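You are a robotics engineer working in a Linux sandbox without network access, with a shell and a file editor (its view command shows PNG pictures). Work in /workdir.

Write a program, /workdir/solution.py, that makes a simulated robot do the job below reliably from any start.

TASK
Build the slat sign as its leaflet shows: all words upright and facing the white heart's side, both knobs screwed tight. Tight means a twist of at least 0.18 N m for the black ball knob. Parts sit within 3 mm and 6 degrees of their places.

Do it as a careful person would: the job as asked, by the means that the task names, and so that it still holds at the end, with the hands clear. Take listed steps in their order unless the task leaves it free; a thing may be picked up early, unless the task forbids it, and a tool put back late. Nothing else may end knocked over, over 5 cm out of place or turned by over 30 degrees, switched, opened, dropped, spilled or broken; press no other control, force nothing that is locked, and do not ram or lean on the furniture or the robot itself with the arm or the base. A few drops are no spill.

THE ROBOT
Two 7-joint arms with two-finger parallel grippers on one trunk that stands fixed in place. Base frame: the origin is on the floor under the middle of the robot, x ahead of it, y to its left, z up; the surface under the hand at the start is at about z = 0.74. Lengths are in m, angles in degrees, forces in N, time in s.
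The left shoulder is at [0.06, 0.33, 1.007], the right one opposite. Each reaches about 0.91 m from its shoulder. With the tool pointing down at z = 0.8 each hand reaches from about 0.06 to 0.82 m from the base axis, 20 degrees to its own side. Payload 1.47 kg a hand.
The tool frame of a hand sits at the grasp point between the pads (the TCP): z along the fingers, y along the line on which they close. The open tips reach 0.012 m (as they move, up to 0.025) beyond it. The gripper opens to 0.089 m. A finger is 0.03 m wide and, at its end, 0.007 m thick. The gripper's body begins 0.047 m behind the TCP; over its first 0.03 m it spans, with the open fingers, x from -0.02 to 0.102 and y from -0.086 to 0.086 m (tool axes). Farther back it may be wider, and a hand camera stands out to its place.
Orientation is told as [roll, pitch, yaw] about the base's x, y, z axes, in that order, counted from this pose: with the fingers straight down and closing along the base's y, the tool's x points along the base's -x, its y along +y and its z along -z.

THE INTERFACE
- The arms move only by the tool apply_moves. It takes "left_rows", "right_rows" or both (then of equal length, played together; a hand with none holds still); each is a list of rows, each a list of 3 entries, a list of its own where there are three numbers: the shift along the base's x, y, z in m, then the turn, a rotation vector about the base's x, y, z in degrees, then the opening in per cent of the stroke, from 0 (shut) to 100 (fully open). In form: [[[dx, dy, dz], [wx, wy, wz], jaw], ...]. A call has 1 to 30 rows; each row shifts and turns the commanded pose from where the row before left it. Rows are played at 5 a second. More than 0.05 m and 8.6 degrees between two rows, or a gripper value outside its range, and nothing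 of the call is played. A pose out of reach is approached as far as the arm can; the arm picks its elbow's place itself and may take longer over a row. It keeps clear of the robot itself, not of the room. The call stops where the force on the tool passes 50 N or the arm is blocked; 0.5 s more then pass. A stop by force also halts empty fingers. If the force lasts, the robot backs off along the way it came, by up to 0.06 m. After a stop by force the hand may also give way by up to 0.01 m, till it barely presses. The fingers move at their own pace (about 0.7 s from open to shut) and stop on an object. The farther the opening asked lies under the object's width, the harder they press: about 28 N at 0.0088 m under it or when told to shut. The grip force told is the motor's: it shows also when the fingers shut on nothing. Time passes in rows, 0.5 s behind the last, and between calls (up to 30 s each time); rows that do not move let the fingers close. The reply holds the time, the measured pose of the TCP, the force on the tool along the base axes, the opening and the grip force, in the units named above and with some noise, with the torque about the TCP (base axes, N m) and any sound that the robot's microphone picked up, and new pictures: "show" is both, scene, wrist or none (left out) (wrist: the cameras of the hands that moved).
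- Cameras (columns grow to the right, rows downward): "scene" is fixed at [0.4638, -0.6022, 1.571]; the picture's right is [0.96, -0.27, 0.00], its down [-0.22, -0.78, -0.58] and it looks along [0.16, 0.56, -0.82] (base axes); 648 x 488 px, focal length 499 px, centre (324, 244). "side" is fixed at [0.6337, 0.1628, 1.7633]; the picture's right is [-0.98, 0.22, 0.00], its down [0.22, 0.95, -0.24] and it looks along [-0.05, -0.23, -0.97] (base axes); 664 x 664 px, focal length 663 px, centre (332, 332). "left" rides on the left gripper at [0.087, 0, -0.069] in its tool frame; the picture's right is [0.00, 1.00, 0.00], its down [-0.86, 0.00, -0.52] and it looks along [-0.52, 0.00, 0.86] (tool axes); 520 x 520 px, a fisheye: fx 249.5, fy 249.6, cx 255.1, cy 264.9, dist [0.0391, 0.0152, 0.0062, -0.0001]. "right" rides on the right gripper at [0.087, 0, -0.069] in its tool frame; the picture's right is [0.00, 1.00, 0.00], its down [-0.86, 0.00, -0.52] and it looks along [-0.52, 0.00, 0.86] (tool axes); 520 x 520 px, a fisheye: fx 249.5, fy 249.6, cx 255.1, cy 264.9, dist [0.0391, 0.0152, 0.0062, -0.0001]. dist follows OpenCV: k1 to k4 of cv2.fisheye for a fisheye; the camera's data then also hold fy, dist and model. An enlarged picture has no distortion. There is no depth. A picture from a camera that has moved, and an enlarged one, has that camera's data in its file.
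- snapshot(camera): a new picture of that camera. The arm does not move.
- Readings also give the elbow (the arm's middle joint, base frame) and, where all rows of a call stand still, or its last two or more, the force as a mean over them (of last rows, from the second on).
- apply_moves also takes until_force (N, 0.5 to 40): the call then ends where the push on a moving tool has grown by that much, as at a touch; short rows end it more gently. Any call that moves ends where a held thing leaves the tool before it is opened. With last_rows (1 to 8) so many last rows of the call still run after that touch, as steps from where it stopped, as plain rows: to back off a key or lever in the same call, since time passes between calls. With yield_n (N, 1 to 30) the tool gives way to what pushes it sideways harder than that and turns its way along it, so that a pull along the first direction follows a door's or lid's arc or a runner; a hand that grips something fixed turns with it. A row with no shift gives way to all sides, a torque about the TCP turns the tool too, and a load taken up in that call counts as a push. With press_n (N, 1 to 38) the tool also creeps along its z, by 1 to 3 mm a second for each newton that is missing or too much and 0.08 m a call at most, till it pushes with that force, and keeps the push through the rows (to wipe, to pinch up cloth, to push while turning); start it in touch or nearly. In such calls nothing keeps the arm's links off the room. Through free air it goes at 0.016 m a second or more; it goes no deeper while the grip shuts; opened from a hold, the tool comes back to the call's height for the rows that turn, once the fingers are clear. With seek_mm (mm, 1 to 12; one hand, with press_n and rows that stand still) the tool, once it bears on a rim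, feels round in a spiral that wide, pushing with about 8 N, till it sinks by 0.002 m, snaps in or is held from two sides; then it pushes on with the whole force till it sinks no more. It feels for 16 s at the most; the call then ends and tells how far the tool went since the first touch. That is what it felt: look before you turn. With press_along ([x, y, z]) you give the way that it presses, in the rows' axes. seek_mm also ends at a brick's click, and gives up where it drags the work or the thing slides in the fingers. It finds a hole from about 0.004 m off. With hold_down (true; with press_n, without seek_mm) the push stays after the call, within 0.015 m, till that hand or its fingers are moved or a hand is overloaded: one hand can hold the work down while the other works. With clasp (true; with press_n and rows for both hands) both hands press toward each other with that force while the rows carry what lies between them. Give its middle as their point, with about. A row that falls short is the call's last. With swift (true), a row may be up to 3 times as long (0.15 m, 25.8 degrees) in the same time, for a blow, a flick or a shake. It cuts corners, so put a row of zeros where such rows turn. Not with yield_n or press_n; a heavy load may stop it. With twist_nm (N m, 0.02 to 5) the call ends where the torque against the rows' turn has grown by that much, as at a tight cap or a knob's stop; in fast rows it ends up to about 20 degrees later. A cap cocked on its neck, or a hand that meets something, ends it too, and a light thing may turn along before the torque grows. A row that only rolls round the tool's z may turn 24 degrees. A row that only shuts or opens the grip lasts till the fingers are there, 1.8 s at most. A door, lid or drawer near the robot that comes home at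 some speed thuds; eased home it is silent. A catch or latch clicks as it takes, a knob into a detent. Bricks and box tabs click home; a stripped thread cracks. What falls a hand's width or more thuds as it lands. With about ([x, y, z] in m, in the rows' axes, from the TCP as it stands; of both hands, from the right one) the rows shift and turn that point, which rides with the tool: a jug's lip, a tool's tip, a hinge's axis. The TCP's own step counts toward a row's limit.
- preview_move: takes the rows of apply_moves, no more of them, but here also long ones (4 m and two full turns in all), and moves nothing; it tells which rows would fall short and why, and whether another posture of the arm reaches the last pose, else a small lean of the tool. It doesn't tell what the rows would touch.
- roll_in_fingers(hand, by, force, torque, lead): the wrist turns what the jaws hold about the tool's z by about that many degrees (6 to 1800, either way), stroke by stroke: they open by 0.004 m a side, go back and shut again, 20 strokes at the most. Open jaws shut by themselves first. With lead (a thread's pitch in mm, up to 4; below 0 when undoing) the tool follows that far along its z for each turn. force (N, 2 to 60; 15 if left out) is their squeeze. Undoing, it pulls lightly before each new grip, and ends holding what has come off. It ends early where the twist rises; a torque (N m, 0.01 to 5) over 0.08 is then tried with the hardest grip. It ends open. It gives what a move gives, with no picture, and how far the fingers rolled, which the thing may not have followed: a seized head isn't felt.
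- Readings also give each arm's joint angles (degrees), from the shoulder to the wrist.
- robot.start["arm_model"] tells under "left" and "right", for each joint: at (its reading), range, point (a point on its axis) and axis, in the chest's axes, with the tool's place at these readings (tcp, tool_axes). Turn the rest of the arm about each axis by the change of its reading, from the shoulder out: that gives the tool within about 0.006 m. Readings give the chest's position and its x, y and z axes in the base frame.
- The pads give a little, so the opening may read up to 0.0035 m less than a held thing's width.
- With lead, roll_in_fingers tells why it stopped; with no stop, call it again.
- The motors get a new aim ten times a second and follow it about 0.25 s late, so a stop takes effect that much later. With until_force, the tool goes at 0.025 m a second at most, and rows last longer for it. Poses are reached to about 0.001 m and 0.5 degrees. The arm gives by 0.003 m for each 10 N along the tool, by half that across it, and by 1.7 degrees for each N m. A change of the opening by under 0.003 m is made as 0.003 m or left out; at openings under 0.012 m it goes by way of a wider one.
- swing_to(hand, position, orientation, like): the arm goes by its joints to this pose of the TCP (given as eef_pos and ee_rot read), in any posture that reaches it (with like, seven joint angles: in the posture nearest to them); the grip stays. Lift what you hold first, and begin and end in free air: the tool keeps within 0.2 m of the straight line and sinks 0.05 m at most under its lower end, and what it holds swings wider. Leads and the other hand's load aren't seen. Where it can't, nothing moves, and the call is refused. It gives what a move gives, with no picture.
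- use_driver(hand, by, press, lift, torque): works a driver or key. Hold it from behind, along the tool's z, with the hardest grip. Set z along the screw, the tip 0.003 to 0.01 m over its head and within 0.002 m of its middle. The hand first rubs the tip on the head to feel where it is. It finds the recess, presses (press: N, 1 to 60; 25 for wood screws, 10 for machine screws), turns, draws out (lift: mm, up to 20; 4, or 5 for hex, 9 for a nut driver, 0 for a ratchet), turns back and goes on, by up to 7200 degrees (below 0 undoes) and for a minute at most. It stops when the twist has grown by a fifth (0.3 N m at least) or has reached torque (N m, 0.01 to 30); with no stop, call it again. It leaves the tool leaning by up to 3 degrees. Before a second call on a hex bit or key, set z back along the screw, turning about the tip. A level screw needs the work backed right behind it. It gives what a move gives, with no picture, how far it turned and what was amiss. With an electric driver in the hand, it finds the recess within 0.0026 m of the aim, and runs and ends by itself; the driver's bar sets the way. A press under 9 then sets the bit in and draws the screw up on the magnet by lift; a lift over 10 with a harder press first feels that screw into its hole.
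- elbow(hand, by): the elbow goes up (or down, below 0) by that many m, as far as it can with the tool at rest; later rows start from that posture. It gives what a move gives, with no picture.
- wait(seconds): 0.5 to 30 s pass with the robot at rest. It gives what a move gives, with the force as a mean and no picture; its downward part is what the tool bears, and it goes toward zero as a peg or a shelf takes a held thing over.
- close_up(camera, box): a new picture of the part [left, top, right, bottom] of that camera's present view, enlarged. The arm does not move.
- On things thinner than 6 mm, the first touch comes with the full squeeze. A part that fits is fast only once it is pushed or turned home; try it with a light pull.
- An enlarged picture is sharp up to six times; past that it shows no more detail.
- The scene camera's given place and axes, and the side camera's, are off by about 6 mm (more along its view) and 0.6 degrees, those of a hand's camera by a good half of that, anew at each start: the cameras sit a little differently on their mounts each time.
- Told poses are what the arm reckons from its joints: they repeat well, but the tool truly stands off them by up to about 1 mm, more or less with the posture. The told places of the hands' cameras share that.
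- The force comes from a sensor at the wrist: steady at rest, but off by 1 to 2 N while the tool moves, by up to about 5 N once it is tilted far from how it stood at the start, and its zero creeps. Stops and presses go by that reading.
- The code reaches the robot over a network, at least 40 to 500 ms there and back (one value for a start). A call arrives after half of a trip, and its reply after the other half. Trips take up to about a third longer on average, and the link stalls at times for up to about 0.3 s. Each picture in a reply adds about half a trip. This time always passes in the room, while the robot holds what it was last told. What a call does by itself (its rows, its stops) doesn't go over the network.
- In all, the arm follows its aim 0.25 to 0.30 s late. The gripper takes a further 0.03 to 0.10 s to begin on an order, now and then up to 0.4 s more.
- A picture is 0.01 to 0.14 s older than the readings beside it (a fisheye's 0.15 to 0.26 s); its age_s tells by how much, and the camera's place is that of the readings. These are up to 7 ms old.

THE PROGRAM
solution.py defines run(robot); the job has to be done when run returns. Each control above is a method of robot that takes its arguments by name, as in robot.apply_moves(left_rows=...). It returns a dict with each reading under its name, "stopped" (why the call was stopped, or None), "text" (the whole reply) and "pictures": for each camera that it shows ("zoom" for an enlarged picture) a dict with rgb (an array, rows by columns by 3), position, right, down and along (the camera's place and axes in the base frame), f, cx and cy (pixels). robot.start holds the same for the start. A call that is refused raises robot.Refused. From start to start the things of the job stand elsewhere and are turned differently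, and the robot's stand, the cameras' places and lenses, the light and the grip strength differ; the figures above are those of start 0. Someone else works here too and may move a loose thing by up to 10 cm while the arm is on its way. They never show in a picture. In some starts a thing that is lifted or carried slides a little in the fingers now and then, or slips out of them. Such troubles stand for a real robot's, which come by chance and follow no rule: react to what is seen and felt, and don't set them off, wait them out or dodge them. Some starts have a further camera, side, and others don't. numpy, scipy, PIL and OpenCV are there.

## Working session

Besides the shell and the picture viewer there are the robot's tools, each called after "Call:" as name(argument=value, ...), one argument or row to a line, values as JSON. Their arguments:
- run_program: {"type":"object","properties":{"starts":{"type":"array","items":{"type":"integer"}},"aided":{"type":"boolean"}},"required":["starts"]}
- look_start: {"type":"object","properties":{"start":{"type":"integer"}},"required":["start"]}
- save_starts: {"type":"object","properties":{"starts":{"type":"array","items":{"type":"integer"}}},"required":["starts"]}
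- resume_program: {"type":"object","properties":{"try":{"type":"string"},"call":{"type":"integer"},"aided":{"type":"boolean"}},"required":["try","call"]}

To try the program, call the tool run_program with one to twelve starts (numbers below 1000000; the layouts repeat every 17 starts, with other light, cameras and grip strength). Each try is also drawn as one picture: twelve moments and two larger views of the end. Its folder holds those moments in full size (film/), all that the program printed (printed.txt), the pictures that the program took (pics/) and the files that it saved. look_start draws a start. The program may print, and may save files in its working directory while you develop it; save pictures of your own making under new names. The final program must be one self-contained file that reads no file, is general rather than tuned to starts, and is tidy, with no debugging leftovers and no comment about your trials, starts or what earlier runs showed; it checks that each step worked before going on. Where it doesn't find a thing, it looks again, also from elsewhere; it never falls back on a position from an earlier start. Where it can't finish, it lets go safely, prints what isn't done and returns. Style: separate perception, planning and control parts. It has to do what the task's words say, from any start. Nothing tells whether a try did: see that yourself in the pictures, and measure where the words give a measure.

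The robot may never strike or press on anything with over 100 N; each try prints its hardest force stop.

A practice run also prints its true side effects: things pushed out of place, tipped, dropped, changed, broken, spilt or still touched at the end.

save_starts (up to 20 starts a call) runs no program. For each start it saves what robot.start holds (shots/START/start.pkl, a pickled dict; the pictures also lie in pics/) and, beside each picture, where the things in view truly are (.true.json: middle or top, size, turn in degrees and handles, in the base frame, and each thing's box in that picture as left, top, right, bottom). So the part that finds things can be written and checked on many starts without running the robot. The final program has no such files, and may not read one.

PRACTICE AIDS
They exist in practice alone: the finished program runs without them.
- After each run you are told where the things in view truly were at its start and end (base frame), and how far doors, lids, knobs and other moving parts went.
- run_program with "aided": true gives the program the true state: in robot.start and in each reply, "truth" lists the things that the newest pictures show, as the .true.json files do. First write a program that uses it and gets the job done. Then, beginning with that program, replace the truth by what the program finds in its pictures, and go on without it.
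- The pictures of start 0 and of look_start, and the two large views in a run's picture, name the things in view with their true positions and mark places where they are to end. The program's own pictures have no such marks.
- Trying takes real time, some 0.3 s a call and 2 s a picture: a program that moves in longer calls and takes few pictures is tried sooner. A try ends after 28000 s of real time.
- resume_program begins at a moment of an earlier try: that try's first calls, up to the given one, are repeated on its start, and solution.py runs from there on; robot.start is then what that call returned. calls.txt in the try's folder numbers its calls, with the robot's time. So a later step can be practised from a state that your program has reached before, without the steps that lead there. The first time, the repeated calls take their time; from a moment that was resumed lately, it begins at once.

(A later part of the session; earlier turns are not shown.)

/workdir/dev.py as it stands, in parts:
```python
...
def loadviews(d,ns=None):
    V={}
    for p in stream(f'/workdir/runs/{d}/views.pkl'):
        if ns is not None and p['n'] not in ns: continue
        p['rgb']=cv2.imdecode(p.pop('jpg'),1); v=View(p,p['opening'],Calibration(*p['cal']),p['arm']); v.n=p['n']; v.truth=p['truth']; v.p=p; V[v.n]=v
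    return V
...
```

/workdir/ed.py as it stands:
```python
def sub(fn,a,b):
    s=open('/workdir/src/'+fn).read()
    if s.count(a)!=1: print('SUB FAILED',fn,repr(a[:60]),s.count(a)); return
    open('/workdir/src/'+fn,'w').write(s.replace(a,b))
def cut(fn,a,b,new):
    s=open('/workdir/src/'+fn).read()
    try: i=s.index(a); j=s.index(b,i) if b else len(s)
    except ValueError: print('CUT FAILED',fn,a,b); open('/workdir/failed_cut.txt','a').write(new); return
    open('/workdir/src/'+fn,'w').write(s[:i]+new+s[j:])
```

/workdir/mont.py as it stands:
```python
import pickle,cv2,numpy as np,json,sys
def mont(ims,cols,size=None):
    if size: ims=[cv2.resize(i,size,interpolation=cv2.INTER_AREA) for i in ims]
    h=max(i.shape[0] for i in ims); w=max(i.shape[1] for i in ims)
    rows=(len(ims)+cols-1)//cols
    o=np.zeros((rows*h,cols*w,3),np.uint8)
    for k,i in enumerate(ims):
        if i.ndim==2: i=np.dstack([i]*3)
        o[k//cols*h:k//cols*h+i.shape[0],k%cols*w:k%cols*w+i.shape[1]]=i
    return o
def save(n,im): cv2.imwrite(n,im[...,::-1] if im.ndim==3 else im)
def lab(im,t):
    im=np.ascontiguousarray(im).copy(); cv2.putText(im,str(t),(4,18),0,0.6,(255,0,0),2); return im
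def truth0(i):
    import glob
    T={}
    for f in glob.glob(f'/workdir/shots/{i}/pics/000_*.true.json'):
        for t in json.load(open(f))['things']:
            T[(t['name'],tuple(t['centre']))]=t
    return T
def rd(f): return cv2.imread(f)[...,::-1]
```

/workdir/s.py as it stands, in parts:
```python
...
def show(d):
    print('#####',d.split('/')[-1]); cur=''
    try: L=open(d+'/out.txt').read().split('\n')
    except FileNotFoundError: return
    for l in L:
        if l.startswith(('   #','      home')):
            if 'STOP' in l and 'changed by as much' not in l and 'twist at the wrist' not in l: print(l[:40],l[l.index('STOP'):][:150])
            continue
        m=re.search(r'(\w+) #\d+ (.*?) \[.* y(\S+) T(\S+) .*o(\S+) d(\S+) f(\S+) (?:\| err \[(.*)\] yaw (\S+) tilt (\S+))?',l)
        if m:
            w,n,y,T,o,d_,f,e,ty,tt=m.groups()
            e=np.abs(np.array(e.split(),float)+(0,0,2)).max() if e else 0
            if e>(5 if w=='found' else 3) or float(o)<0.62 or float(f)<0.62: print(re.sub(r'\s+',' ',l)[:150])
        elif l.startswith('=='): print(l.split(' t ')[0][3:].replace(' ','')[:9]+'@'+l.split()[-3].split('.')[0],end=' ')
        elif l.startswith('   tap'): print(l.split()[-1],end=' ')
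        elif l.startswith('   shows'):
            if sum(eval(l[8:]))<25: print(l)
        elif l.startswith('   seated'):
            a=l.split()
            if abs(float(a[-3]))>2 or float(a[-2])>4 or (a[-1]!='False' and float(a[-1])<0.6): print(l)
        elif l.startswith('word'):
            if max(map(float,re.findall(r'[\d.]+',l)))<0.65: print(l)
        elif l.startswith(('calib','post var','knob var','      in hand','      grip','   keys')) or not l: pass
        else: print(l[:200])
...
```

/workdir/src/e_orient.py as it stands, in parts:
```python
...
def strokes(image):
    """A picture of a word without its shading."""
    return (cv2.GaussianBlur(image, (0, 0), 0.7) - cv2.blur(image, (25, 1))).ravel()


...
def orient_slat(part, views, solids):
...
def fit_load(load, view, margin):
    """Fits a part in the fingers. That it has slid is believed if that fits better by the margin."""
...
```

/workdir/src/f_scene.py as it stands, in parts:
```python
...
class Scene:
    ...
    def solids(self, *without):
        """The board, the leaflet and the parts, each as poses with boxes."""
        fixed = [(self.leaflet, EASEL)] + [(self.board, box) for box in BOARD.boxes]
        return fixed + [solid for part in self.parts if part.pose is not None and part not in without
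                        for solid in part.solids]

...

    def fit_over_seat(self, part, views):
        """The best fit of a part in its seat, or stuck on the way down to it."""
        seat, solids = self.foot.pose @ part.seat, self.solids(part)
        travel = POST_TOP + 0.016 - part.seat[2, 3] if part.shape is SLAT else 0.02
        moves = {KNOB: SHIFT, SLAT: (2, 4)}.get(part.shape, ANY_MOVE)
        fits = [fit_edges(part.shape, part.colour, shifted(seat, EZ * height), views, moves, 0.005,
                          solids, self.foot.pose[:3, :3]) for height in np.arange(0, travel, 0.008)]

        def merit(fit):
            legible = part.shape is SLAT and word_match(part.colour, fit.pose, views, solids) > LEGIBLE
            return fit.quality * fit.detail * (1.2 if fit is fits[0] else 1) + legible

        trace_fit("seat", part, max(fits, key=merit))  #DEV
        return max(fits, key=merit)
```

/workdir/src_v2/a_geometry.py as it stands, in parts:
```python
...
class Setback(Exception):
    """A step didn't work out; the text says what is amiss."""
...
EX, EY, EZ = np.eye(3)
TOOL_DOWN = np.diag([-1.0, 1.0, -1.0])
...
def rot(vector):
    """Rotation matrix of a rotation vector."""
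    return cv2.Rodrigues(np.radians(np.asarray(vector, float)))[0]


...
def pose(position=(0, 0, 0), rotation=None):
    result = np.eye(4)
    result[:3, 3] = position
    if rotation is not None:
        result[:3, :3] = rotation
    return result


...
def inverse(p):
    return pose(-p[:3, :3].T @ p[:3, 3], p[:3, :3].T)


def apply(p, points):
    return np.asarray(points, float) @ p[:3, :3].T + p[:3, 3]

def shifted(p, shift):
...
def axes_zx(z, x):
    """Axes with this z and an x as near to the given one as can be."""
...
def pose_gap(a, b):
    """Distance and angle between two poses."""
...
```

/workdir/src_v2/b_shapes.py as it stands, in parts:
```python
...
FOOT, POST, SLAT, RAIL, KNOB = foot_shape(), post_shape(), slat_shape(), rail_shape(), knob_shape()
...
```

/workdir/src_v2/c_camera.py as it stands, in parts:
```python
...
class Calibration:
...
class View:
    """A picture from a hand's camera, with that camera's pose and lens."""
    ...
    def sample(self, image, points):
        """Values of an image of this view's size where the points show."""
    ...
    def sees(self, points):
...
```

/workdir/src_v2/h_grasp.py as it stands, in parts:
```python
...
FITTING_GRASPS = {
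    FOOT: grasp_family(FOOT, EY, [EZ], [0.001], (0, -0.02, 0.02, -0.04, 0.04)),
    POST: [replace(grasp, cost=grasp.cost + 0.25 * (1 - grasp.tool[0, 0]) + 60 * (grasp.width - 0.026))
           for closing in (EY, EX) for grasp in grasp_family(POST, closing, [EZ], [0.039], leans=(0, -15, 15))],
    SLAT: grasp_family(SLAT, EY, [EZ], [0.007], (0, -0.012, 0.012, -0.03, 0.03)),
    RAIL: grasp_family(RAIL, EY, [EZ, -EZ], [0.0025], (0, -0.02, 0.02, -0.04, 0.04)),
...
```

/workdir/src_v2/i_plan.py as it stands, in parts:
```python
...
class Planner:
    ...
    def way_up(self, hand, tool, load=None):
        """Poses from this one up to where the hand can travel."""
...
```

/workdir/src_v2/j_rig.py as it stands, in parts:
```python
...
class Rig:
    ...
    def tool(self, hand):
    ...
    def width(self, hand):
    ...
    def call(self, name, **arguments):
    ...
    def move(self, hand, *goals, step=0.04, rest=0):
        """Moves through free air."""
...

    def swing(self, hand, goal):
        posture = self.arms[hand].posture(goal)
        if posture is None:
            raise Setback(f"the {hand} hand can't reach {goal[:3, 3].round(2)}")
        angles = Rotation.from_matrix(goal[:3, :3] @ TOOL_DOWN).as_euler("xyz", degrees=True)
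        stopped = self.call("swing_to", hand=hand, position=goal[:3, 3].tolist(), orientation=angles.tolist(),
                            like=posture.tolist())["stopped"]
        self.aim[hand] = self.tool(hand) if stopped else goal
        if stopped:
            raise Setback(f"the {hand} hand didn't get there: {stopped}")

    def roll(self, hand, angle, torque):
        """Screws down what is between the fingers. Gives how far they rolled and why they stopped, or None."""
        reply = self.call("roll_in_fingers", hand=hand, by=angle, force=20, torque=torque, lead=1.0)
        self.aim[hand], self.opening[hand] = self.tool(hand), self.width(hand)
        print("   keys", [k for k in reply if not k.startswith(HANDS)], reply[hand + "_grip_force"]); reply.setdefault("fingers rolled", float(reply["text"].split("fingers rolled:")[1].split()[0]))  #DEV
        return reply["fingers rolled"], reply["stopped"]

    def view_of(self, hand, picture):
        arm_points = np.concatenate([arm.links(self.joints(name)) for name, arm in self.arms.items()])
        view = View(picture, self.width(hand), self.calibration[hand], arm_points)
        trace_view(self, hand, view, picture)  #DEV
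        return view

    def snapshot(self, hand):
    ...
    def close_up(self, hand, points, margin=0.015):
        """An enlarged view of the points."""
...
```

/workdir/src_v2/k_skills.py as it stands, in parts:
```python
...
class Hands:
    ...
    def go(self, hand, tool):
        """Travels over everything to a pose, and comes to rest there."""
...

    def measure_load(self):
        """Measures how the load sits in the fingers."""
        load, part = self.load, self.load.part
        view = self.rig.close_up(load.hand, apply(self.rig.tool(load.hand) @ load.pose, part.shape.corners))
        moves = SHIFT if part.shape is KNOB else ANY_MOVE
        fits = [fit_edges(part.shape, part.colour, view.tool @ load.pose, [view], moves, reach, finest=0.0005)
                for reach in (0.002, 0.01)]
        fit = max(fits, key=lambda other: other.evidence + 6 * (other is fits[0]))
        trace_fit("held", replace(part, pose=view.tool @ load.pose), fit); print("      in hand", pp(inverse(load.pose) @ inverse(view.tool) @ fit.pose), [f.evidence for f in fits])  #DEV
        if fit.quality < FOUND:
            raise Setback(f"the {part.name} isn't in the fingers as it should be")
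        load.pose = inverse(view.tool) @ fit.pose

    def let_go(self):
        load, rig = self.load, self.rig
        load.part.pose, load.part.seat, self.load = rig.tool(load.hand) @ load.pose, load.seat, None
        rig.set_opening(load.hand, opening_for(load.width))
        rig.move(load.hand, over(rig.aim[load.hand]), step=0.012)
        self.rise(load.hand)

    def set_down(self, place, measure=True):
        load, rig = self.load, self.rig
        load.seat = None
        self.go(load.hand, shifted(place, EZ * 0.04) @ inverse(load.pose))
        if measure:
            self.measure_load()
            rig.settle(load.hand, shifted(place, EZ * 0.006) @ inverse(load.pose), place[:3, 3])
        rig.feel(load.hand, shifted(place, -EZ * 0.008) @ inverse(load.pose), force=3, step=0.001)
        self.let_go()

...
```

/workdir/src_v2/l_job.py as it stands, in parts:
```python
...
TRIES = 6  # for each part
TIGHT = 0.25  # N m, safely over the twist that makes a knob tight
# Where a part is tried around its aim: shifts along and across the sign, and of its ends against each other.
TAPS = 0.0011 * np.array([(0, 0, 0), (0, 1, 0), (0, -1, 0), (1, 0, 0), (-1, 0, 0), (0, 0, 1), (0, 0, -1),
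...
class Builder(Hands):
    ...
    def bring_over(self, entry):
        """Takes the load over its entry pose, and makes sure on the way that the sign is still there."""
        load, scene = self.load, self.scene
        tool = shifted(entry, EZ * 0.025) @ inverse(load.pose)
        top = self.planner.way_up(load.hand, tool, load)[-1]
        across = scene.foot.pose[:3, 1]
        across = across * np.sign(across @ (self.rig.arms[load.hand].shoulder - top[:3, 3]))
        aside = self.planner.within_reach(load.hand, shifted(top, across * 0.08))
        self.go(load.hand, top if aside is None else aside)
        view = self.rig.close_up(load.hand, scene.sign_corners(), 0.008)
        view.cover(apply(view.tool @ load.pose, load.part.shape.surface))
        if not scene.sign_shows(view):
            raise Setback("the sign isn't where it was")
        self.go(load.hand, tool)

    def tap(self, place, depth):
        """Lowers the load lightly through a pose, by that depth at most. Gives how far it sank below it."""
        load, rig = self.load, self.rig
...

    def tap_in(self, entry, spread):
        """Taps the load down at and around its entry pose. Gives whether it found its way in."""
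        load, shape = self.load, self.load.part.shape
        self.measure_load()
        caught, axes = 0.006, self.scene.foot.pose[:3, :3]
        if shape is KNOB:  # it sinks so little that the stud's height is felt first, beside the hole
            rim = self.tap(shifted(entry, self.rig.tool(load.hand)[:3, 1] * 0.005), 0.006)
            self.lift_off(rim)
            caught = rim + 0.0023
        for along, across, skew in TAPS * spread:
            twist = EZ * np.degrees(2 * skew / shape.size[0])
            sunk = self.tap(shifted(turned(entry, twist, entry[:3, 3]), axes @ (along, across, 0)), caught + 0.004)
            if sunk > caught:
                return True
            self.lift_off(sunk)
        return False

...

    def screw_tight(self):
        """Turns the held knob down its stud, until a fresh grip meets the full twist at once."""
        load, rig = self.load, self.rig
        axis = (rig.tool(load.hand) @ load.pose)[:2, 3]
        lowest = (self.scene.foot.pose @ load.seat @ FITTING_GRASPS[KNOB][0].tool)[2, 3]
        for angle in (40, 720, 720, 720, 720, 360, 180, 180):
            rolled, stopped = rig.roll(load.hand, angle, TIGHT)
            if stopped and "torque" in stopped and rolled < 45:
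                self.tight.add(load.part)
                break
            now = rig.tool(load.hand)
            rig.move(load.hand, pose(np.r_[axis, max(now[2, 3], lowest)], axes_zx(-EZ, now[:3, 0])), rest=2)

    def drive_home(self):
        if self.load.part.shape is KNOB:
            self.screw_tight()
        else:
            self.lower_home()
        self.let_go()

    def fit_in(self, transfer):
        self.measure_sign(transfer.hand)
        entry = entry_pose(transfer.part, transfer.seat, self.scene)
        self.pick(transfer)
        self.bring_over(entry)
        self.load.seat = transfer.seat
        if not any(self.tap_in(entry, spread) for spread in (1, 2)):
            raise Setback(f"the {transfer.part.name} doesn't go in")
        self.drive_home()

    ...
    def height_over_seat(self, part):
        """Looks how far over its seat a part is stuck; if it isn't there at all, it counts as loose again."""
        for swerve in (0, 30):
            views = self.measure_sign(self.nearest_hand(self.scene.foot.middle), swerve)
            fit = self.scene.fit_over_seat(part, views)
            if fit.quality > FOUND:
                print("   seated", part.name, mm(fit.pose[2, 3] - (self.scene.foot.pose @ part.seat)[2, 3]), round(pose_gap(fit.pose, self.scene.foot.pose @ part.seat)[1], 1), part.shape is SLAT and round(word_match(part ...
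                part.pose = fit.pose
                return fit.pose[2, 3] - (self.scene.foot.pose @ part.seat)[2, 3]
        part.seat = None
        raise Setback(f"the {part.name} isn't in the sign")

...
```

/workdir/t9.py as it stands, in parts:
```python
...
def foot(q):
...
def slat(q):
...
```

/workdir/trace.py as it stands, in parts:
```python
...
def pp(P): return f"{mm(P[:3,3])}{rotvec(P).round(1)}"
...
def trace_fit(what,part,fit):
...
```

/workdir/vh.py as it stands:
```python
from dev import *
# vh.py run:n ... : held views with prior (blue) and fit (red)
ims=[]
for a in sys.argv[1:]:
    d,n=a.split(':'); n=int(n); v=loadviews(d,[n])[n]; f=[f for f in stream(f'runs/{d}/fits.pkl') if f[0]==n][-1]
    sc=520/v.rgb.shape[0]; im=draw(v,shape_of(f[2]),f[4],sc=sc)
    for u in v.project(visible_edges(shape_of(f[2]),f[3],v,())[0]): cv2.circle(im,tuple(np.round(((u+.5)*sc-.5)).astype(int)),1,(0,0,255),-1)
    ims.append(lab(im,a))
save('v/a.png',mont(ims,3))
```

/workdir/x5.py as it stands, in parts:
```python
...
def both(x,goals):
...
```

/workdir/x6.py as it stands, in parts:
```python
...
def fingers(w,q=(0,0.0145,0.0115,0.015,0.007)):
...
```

Call:
resume_program(
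  try="013_start10",
  call=442,
  aided=true,
)

```text
start 10: the program ran to its end; ended at 1435 s after 34 calls; force stops 0; side effects: none; picture: runs/016_start10/film.png
truly, at the start (base frame, m): sign foot middle [0.56, -0.004, 0.771], turned 77.0 degrees; grooved post middle [0.556, -0.237, 0.826], turned 101.0 degrees; grooved post middle [0.409, -0.481, 0.756], turned -108.0 degrees; brown slat middle [0.397, 0.256, 0.765], turned 113.0 degrees; green slat middle [0.572, 0.256, 0.765], turned 107.0 degrees; white slat middle [0.325, 0.055, 0.765], turned -140.0 degrees; black slat middle [0.48, 0.225, 0.765], turned -90.0 degrees; top rail middle [0.35, -0.21, 0.756], turned -88.0 degrees; black ball knob middle [0.492, -0.348, 0.764], turned -87.0 degrees; black ball knob middle [0.573, -0.3, 0.764], turned -125.0 degrees; blue project board middle [0.465, -0.02, 0.749], turned -90.0 degrees
truly, at the end (base frame, m): sign foot middle [0.56, -0.005, 0.771], turned 74.0 degrees; grooved post middle [0.585, 0.087, 0.848], turned -109.0 degrees; grooved post middle [0.534, -0.096, 0.848], turned 72.0 degrees; brown slat middle [0.56, -0.005, 0.787], turned 75.0 degrees; green slat middle [0.56, -0.005, 0.819], turned 75.0 degrees; white slat middle [0.56, -0.005, 0.851], turned 75.0 degrees; black slat middle [0.56, -0.005, 0.883], turned 75.0 degrees; top rail middle [0.559, -0.005, 0.907], turned -106.0 degrees; black ball knob middle [0.585, 0.087, 0.929], turned 17.0 degrees; blue project board middle [0.465, -0.02, 0.749], turned -90.0 degrees; slat sign leaflet middle [0.772, -0.093, 0.873], turned -96.0 degrees; tea towel middle [0.608, 0.543, 0.757], its own corners [[0.734, 0.545, 0.742], [0.638, 0.553, 0.741], [0.485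, 0.475, 0.741], [0.557, 0.585, 0.755]], 19% lying open
```

```bash
cd /workdir && cat runs/016_start10/out.txt | cut -c1-200
```

```text
start None None False [579.9  87.3 946.6] -143.2 1177.9 [('foot', 77.0), ('post', -106.0), ('knob', 7.0)]
0 650.0 6 True [580.1  87.3 945.6] 124.0 1227.3 [('foot', 77.0), ('post', -106.0), ('knob', 44.0)]
0.25 20.0 2 False [581.6  88.9 945.8] 87.7 1243.5 [('foot', 76.0), ('post', -107.0), ('knob', 29.0)]
0.25 1.0 2 True [582.3  88.2 946.1] 77.2 1257.5 [('foot', 76.0), ('post', -107.0), ('knob', 23.0)]
0.25 1.0 2 True [582.7  88.3 946.3] 73.4 1271.0 [('foot', 76.0), ('post', -107.0), ('knob', 21.0)]
0.25 1.0 2 True [582.9  88.1 946.2] 71.7 1284.8 [('foot', 76.0), ('post', -107.0), ('knob', 21.0)]
0.25 1.0 2 True [583.3  87.9 946.3] 67.0 1298.0 [('foot', 76.0), ('post', -107.0), ('knob', 21.0)]
0.25 20.0 2 False [583.6  88.2 945.5] 99.3 1320.5 [('foot', 76.0), ('post', -108.0), ('knob', 20.0)]
0.25 1.0 2 True [583.7  88.4 945.6] 93.2 1334.7 [('foot', 75.0), ('post', -108.0), ('knob', 20.0)]
0.2 1.0 2 True [584.1  88.2 945.6] 89.8 1348.2 [('foot', 75.0), ('post', -108.0), ('knob', 20.0)]
0.2 11.0 2 True [584.2  88.2 945.5] 74.2 1363.0 [('foot', 75.0), ('post', -108.0), ('knob', 20.0)]
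0.2 1.0 2 True [584.2  87.8 945.5] 73.0 1376.7 [('foot', 75.0), ('post', -108.0), ('knob', 19.0)]
0.3 20.0 2 False [584.3  87.3 945.7] 51.6 1391.6 [('foot', 75.0), ('post', -108.0), ('knob', 19.0)]
0.3 20.0 1 False [583.8  87.  945.8] 92.4 1406.3 [('foot', 75.0), ('post', -108.0), ('knob', 18.0)]
0.35 20.0 1 False [584.6  87.3 946.1] 72.4 1413.1 [('foot', 75.0), ('post', -108.0), ('knob', 18.0)]
0.5 20.0 1 False [584.7  87.2 946.2] 52.4 1419.9 [('foot', 75.0), ('post', -108.0), ('knob', 18.0)]
0.5 20.0 1 False [584.7  86.3 946.2] 93.5 1433.7 [('foot', 74.0), ('post', -109.0), ('knob', 17.0)]
```

```bash
cd /workdir
cat > e1.py <<'EOF'
from ed import *
cut('j_rig.py','    def swing(','    def view_of(','''    def swing(self, hand, goal):
        """Goes to a pose by the joints or, where the arm finds no such way, in a straight line."""
        posture = self.arms[hand].posture(goal)
        if posture is None:
            raise Setback(f"the {hand} hand can't reach {goal[:3, 3].round(2)}")
        angles = Rotation.from_matrix(goal[:3, :3] @ TOOL_DOWN).as_euler("xyz", degrees=True)
        try:
            stopped = self.call("swing_to", hand=hand, position=goal[:3, 3].tolist(), orientation=angles.tolist(),
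                                like=posture.tolist())["stopped"]
        except Setback:
            print("swing refused")  #DEV
            self.move(hand, goal)
            return
        self.aim[hand] = self.tool(hand) if stopped else goal
        if stopped:
            raise Setback(f"the {hand} hand didn't get there: {stopped}")

    def roll(self, hand, angle, squeeze, torque):
        """Screws down what is between the fingers. Gives whether the twist rose to that torque."""
        stopped = self.call("roll_in_fingers", hand=hand, by=angle, force=squeeze, torque=torque, lead=1.0)["stopped"]
        self.aim[hand], self.opening[hand] = self.tool(hand), self.width(hand)
        return "torque" in (stopped or "")

''')
cut('k_skills.py','    def measure_load(','    def let_go(','''    def measure_load(self, margin=0.0):
        """Measures how the load sits in the fingers; with a margin, only a plain change counts."""
        load, part = self.load, self.load.part
        view = self.rig.close_up(load.hand, apply(self.rig.tool(load.hand) @ load.pose, part.shape.corners))
        fit = fit_load(load, view, margin)
        trace_fit("held", replace(part, pose=view.tool @ load.pose), fit); print("      in hand", pp(inverse(load.pose) @ inverse(view.tool) @ fit.pose))  #DEV
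        if fit.detail + margin < 0.45:
            raise Setback(f"the {part.name} isn't in the fingers as it should be")
        load.pose = inverse(view.tool) @ fit.pose

''')
sub('l_job.py','''TIGHT = 0.25  # N m, safely over the twist that makes a knob tight
''','''SNUG = 0.15  # N m: the twist at which a knob has run down onto the rail
TIGHTENING = (0.25,) * 8 + (0.21,) * 6  # N m, stroke by stroke; a weak grip slips before the higher twist
''')
sub('l_job.py','''        """Takes the load over its entry pose, and makes sure on the way that the sign is still there."""''',
'''        """Takes the load over its entry pose. It stops beside the sign to look at both."""''')
sub('l_job.py','''            raise Setback("the sign isn't where it was")
        self.go(load.hand, tool)
''','''            raise Setback("the sign isn't where it was")
        self.measure_load()
        self.go(load.hand, above @ inverse(load.pose))
        self.measure_load(margin=0.12)
''')
sub('l_job.py','''        tool = shifted(entry, EZ * 0.025) @ inverse(load.pose)
        top = self.planner.way_up(load.hand, tool, load)[-1]
''','''        above = shifted(entry, EZ * 0.025)
        top = self.planner.way_up(load.hand, above @ inverse(load.pose), load)[-1]
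''')
sub('l_job.py','''        self.measure_load()
        caught, axes = 0.006,''','''        self.bring_over(entry)
        caught, axes = 0.011,''')
cut('l_job.py','    def screw_tight(','    def drive_home(','''    def screw_tight(self):
        """Runs the held knob down its stud, then tightens it until five short strokes have met the full twist."""
        load, rig = self.load, self.rig
        axis = (rig.tool(load.hand) @ load.pose)[:2, 3]
        lowest = (self.scene.foot.pose @ load.seat @ FITTING_GRASPS[KNOB][0].tool)[2, 3]

        def turn(angle, squeeze, torque):
            met = rig.roll(load.hand, angle, squeeze, torque)
            now = rig.tool(load.hand)
            rig.move(load.hand, pose(np.r_[axis, max(now[2, 3], lowest)], axes_zx(-EZ, now[:3, 0])), rest=2)
            return met

        if any(turn(angle, 20, SNUG) and angle > 40 for angle in (40, 720, 720, 720, 720)):
            if 5 in itertools.accumulate(int(turn(30, 60, torque)) for torque in TIGHTENING):
                self.tight.add(load.part)

''')
sub('l_job.py','''        self.bring_over(entry)
        self.load.seat = transfer.seat
        if not any(self.tap_in(entry, spread) for spread in (1, 2)):
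            raise Setback(f"the {transfer.part.name} doesn't go in")
''','''        if not any(self.tap_in(entry, transfer.seat, spread) for spread in (1, 2)):
            raise Setback(f"the {transfer.part.name} doesn't go in")
''')
sub('l_job.py','def tap_in(self, entry, spread):','def tap_in(self, entry, seat, spread):')
sub('l_job.py','''        self.bring_over(entry)
        caught''','''        self.bring_over(entry)
        load.seat = seat
        caught''')
EOF
python3 e1.py; cat > t28.py <<'EOF'
from dev import *
ims=[]
for L in range(17):
    d=[d for d in glob.glob('shots/*') if int(d.split('/')[-1])%17==L][0]
    S=pickle.load(open(d+'/start.pkl','rb')); T=[t for t in truth0(L) if 'leaflet' in t['name']][0]
    P=pose(T['centre'],rot(EZ*(T['yaw']+90))@rot(EY*30))
    y,z=np.meshgrid(np.linspace(.22,-.22,390),np.linspace(.16,-.16,280)); pts=apply(P,np.dstack([0*y,y,z]))
    p=S['pictures'].get('side',S['pictures']['scene']); v=View(p,.089,Calibration())
    ims.append(lab(v.sample(v.rgb,pts),d))
save('v/a.png',mont(ims,4))
EOF
python3 t28.py
```

```text
Traceback (most recent call last):
  File "/workdir/t28.py", line 5, in <module>
    S=pickle.load(open(d+'/start.pkl','rb')); T=[t for t in truth0(L) if 'leaflet' in t['name']][0]
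                                                                                      ~^^^^^^^^
TypeError: tuple indices must be integers or slices, not str
```

View /workdir/v/a.png

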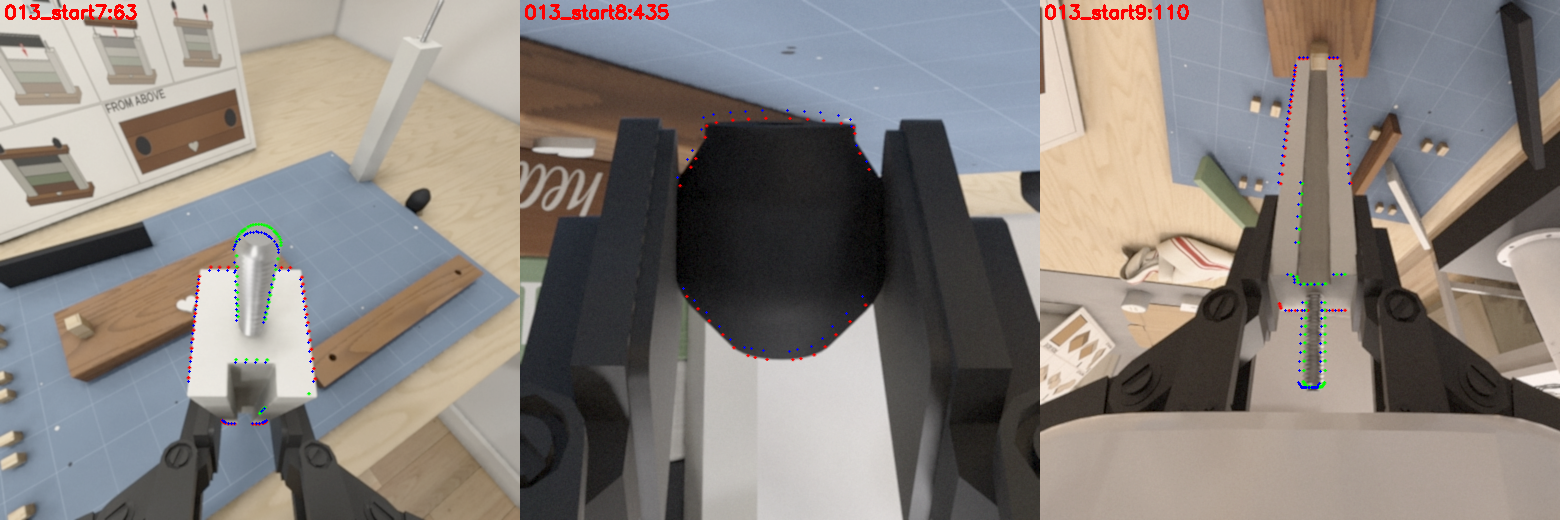

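```bash
cd /workdir && grep -A8 "def truth0" mont.py; sed -i "s/for t in truth0(L) if/for t in truth0(L).values() if/" t28.py; python3 t28.py
```

```text
def truth0(i):
    import glob
    T={}
    for f in glob.glob(f'/workdir/shots/{i}/pics/000_*.true.json'):
        for t in json.load(open(f))['things']:
            T[(t['name'],tuple(t['centre']))]=t
    return T
def rd(f): return cv2.imread(f)[...,::-1]Traceback (most recent call last):
  File "/workdir/t28.py", line 5, in <module>
    S=pickle.load(open(d+'/start.pkl','rb')); T=[t for t in truth0(L).values() if 'leaflet' in t['name']][0]
                                                ~~~~~~~~~~~~~~~~~~~~~~~~~~~~~~~~~~~~~~~~~~~~~~~~~~~~~~~~~^^^
IndexError: list index out of range
```

```bash
cd /workdir && cat > t28.py <<'EOF'
from dev import *
ims=[]
for d in sorted(glob.glob('runs/013*')+glob.glob('runs/010*')):
    V=list(loadviews(d[5:],range(45)).values()); V=[v for v in V if v.bend is not None]
    T=[t for v in V for t in v.truth or [] if 'leaflet' in t['name']][0]
    P=pose(T['centre'],rot(EZ*(T['yaw']+90))@rot(EY*30))
    y,z=np.meshgrid(np.linspace(.22,-.22,390),np.linspace(.16,-.16,280)); pts=apply(P,np.dstack([0*y,y,z]))
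    v=max(V,key=lambda v:v.sees(pts).mean()/np.linalg.norm(v.position-P[:3,3])**.3)
    ims.append(lab(v.sample(v.rgb,pts),d))
save('v/a.png',mont(ims,4))
EOF
python3 t28.py
```

```text
(no output)
```

View /workdir/v/a.png

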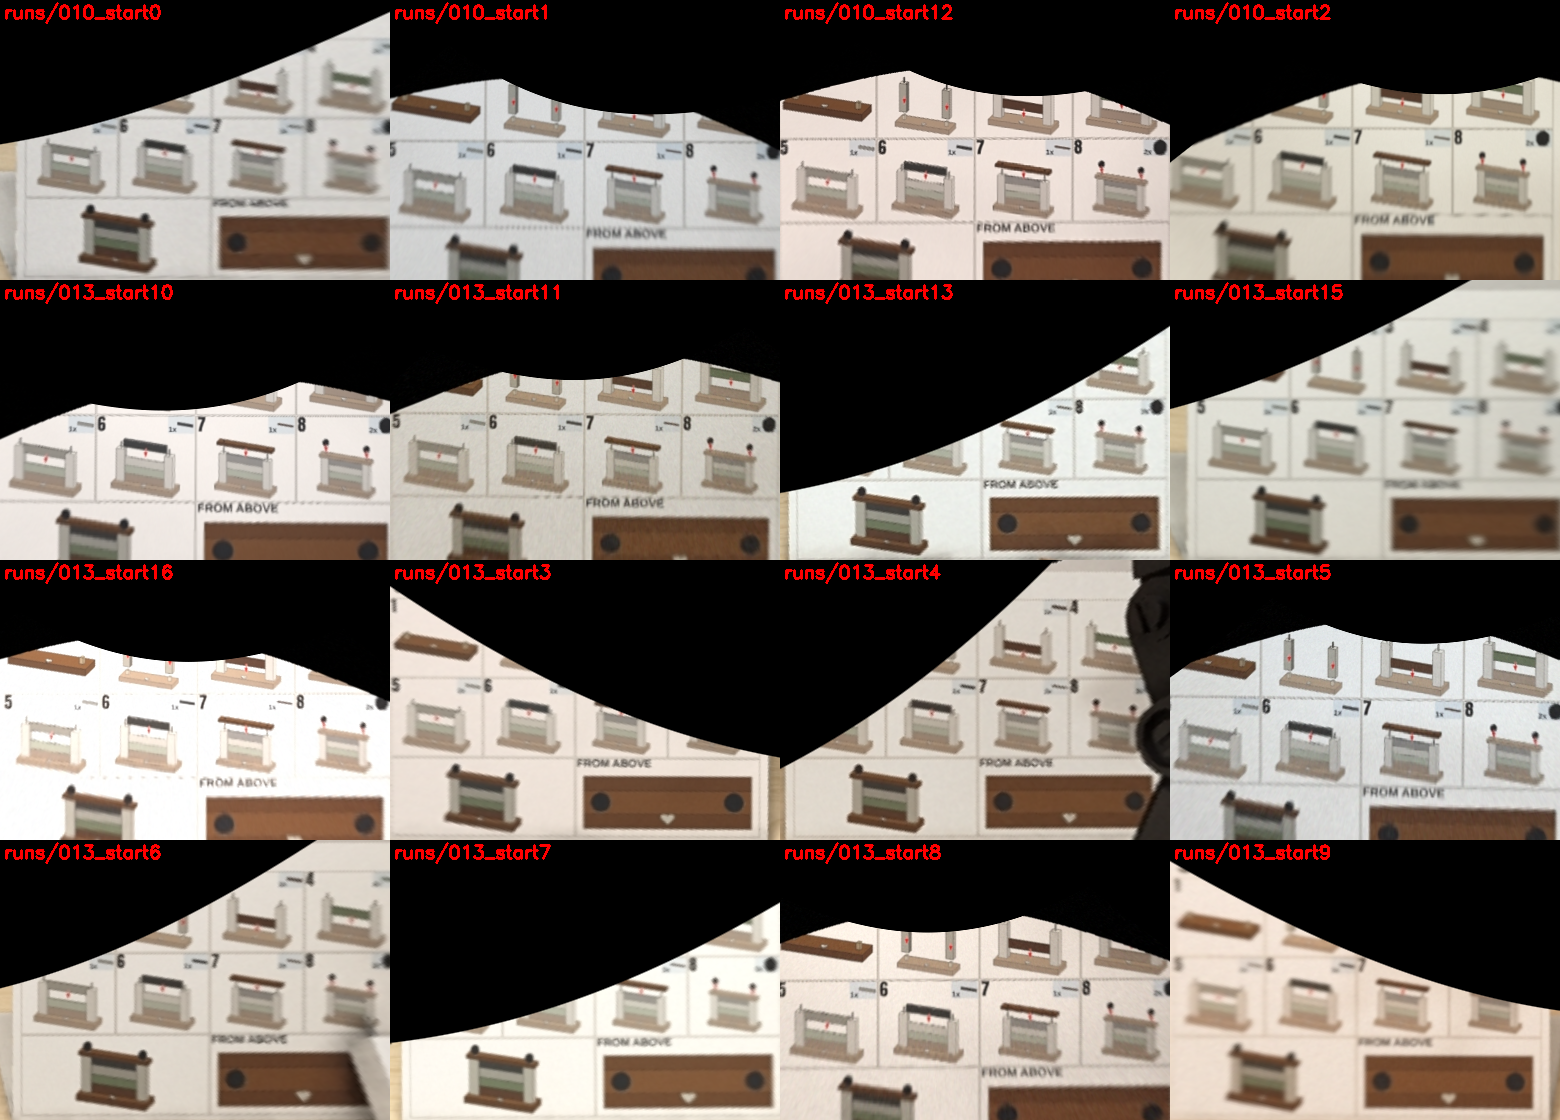

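```bash
cd /workdir && cat > e1.py <<'EOF'
from ed import *
sub('l_job.py','''                part.pose = fit.pose
                return fit.pose[2, 3]''','''                part.pose = fit.pose
                if part.shape is SLAT and self.scene.is_reversed(part, views):
                    break
                return fit.pose[2, 3]''')
sub('l_job.py','''isn't in the sign")''','''isn't in the sign as it should be")''')
sub('f_scene.py','''    def fit_over_seat(''','''    def is_reversed(self, slat, views):
        """Whether the views show a slat's word upside down or on its back."""
        place, sure = orient_slat(slat, views, self.solids(slat))
        return sure and pose_gap(place, slat.pose)[1] > 90

    def fit_over_seat(''')
EOF
python3 e1.py; sed -i "s/'   keys')/'   keys','      evid')/" s.py; ./mk.sh
```

```text
(no output)
```

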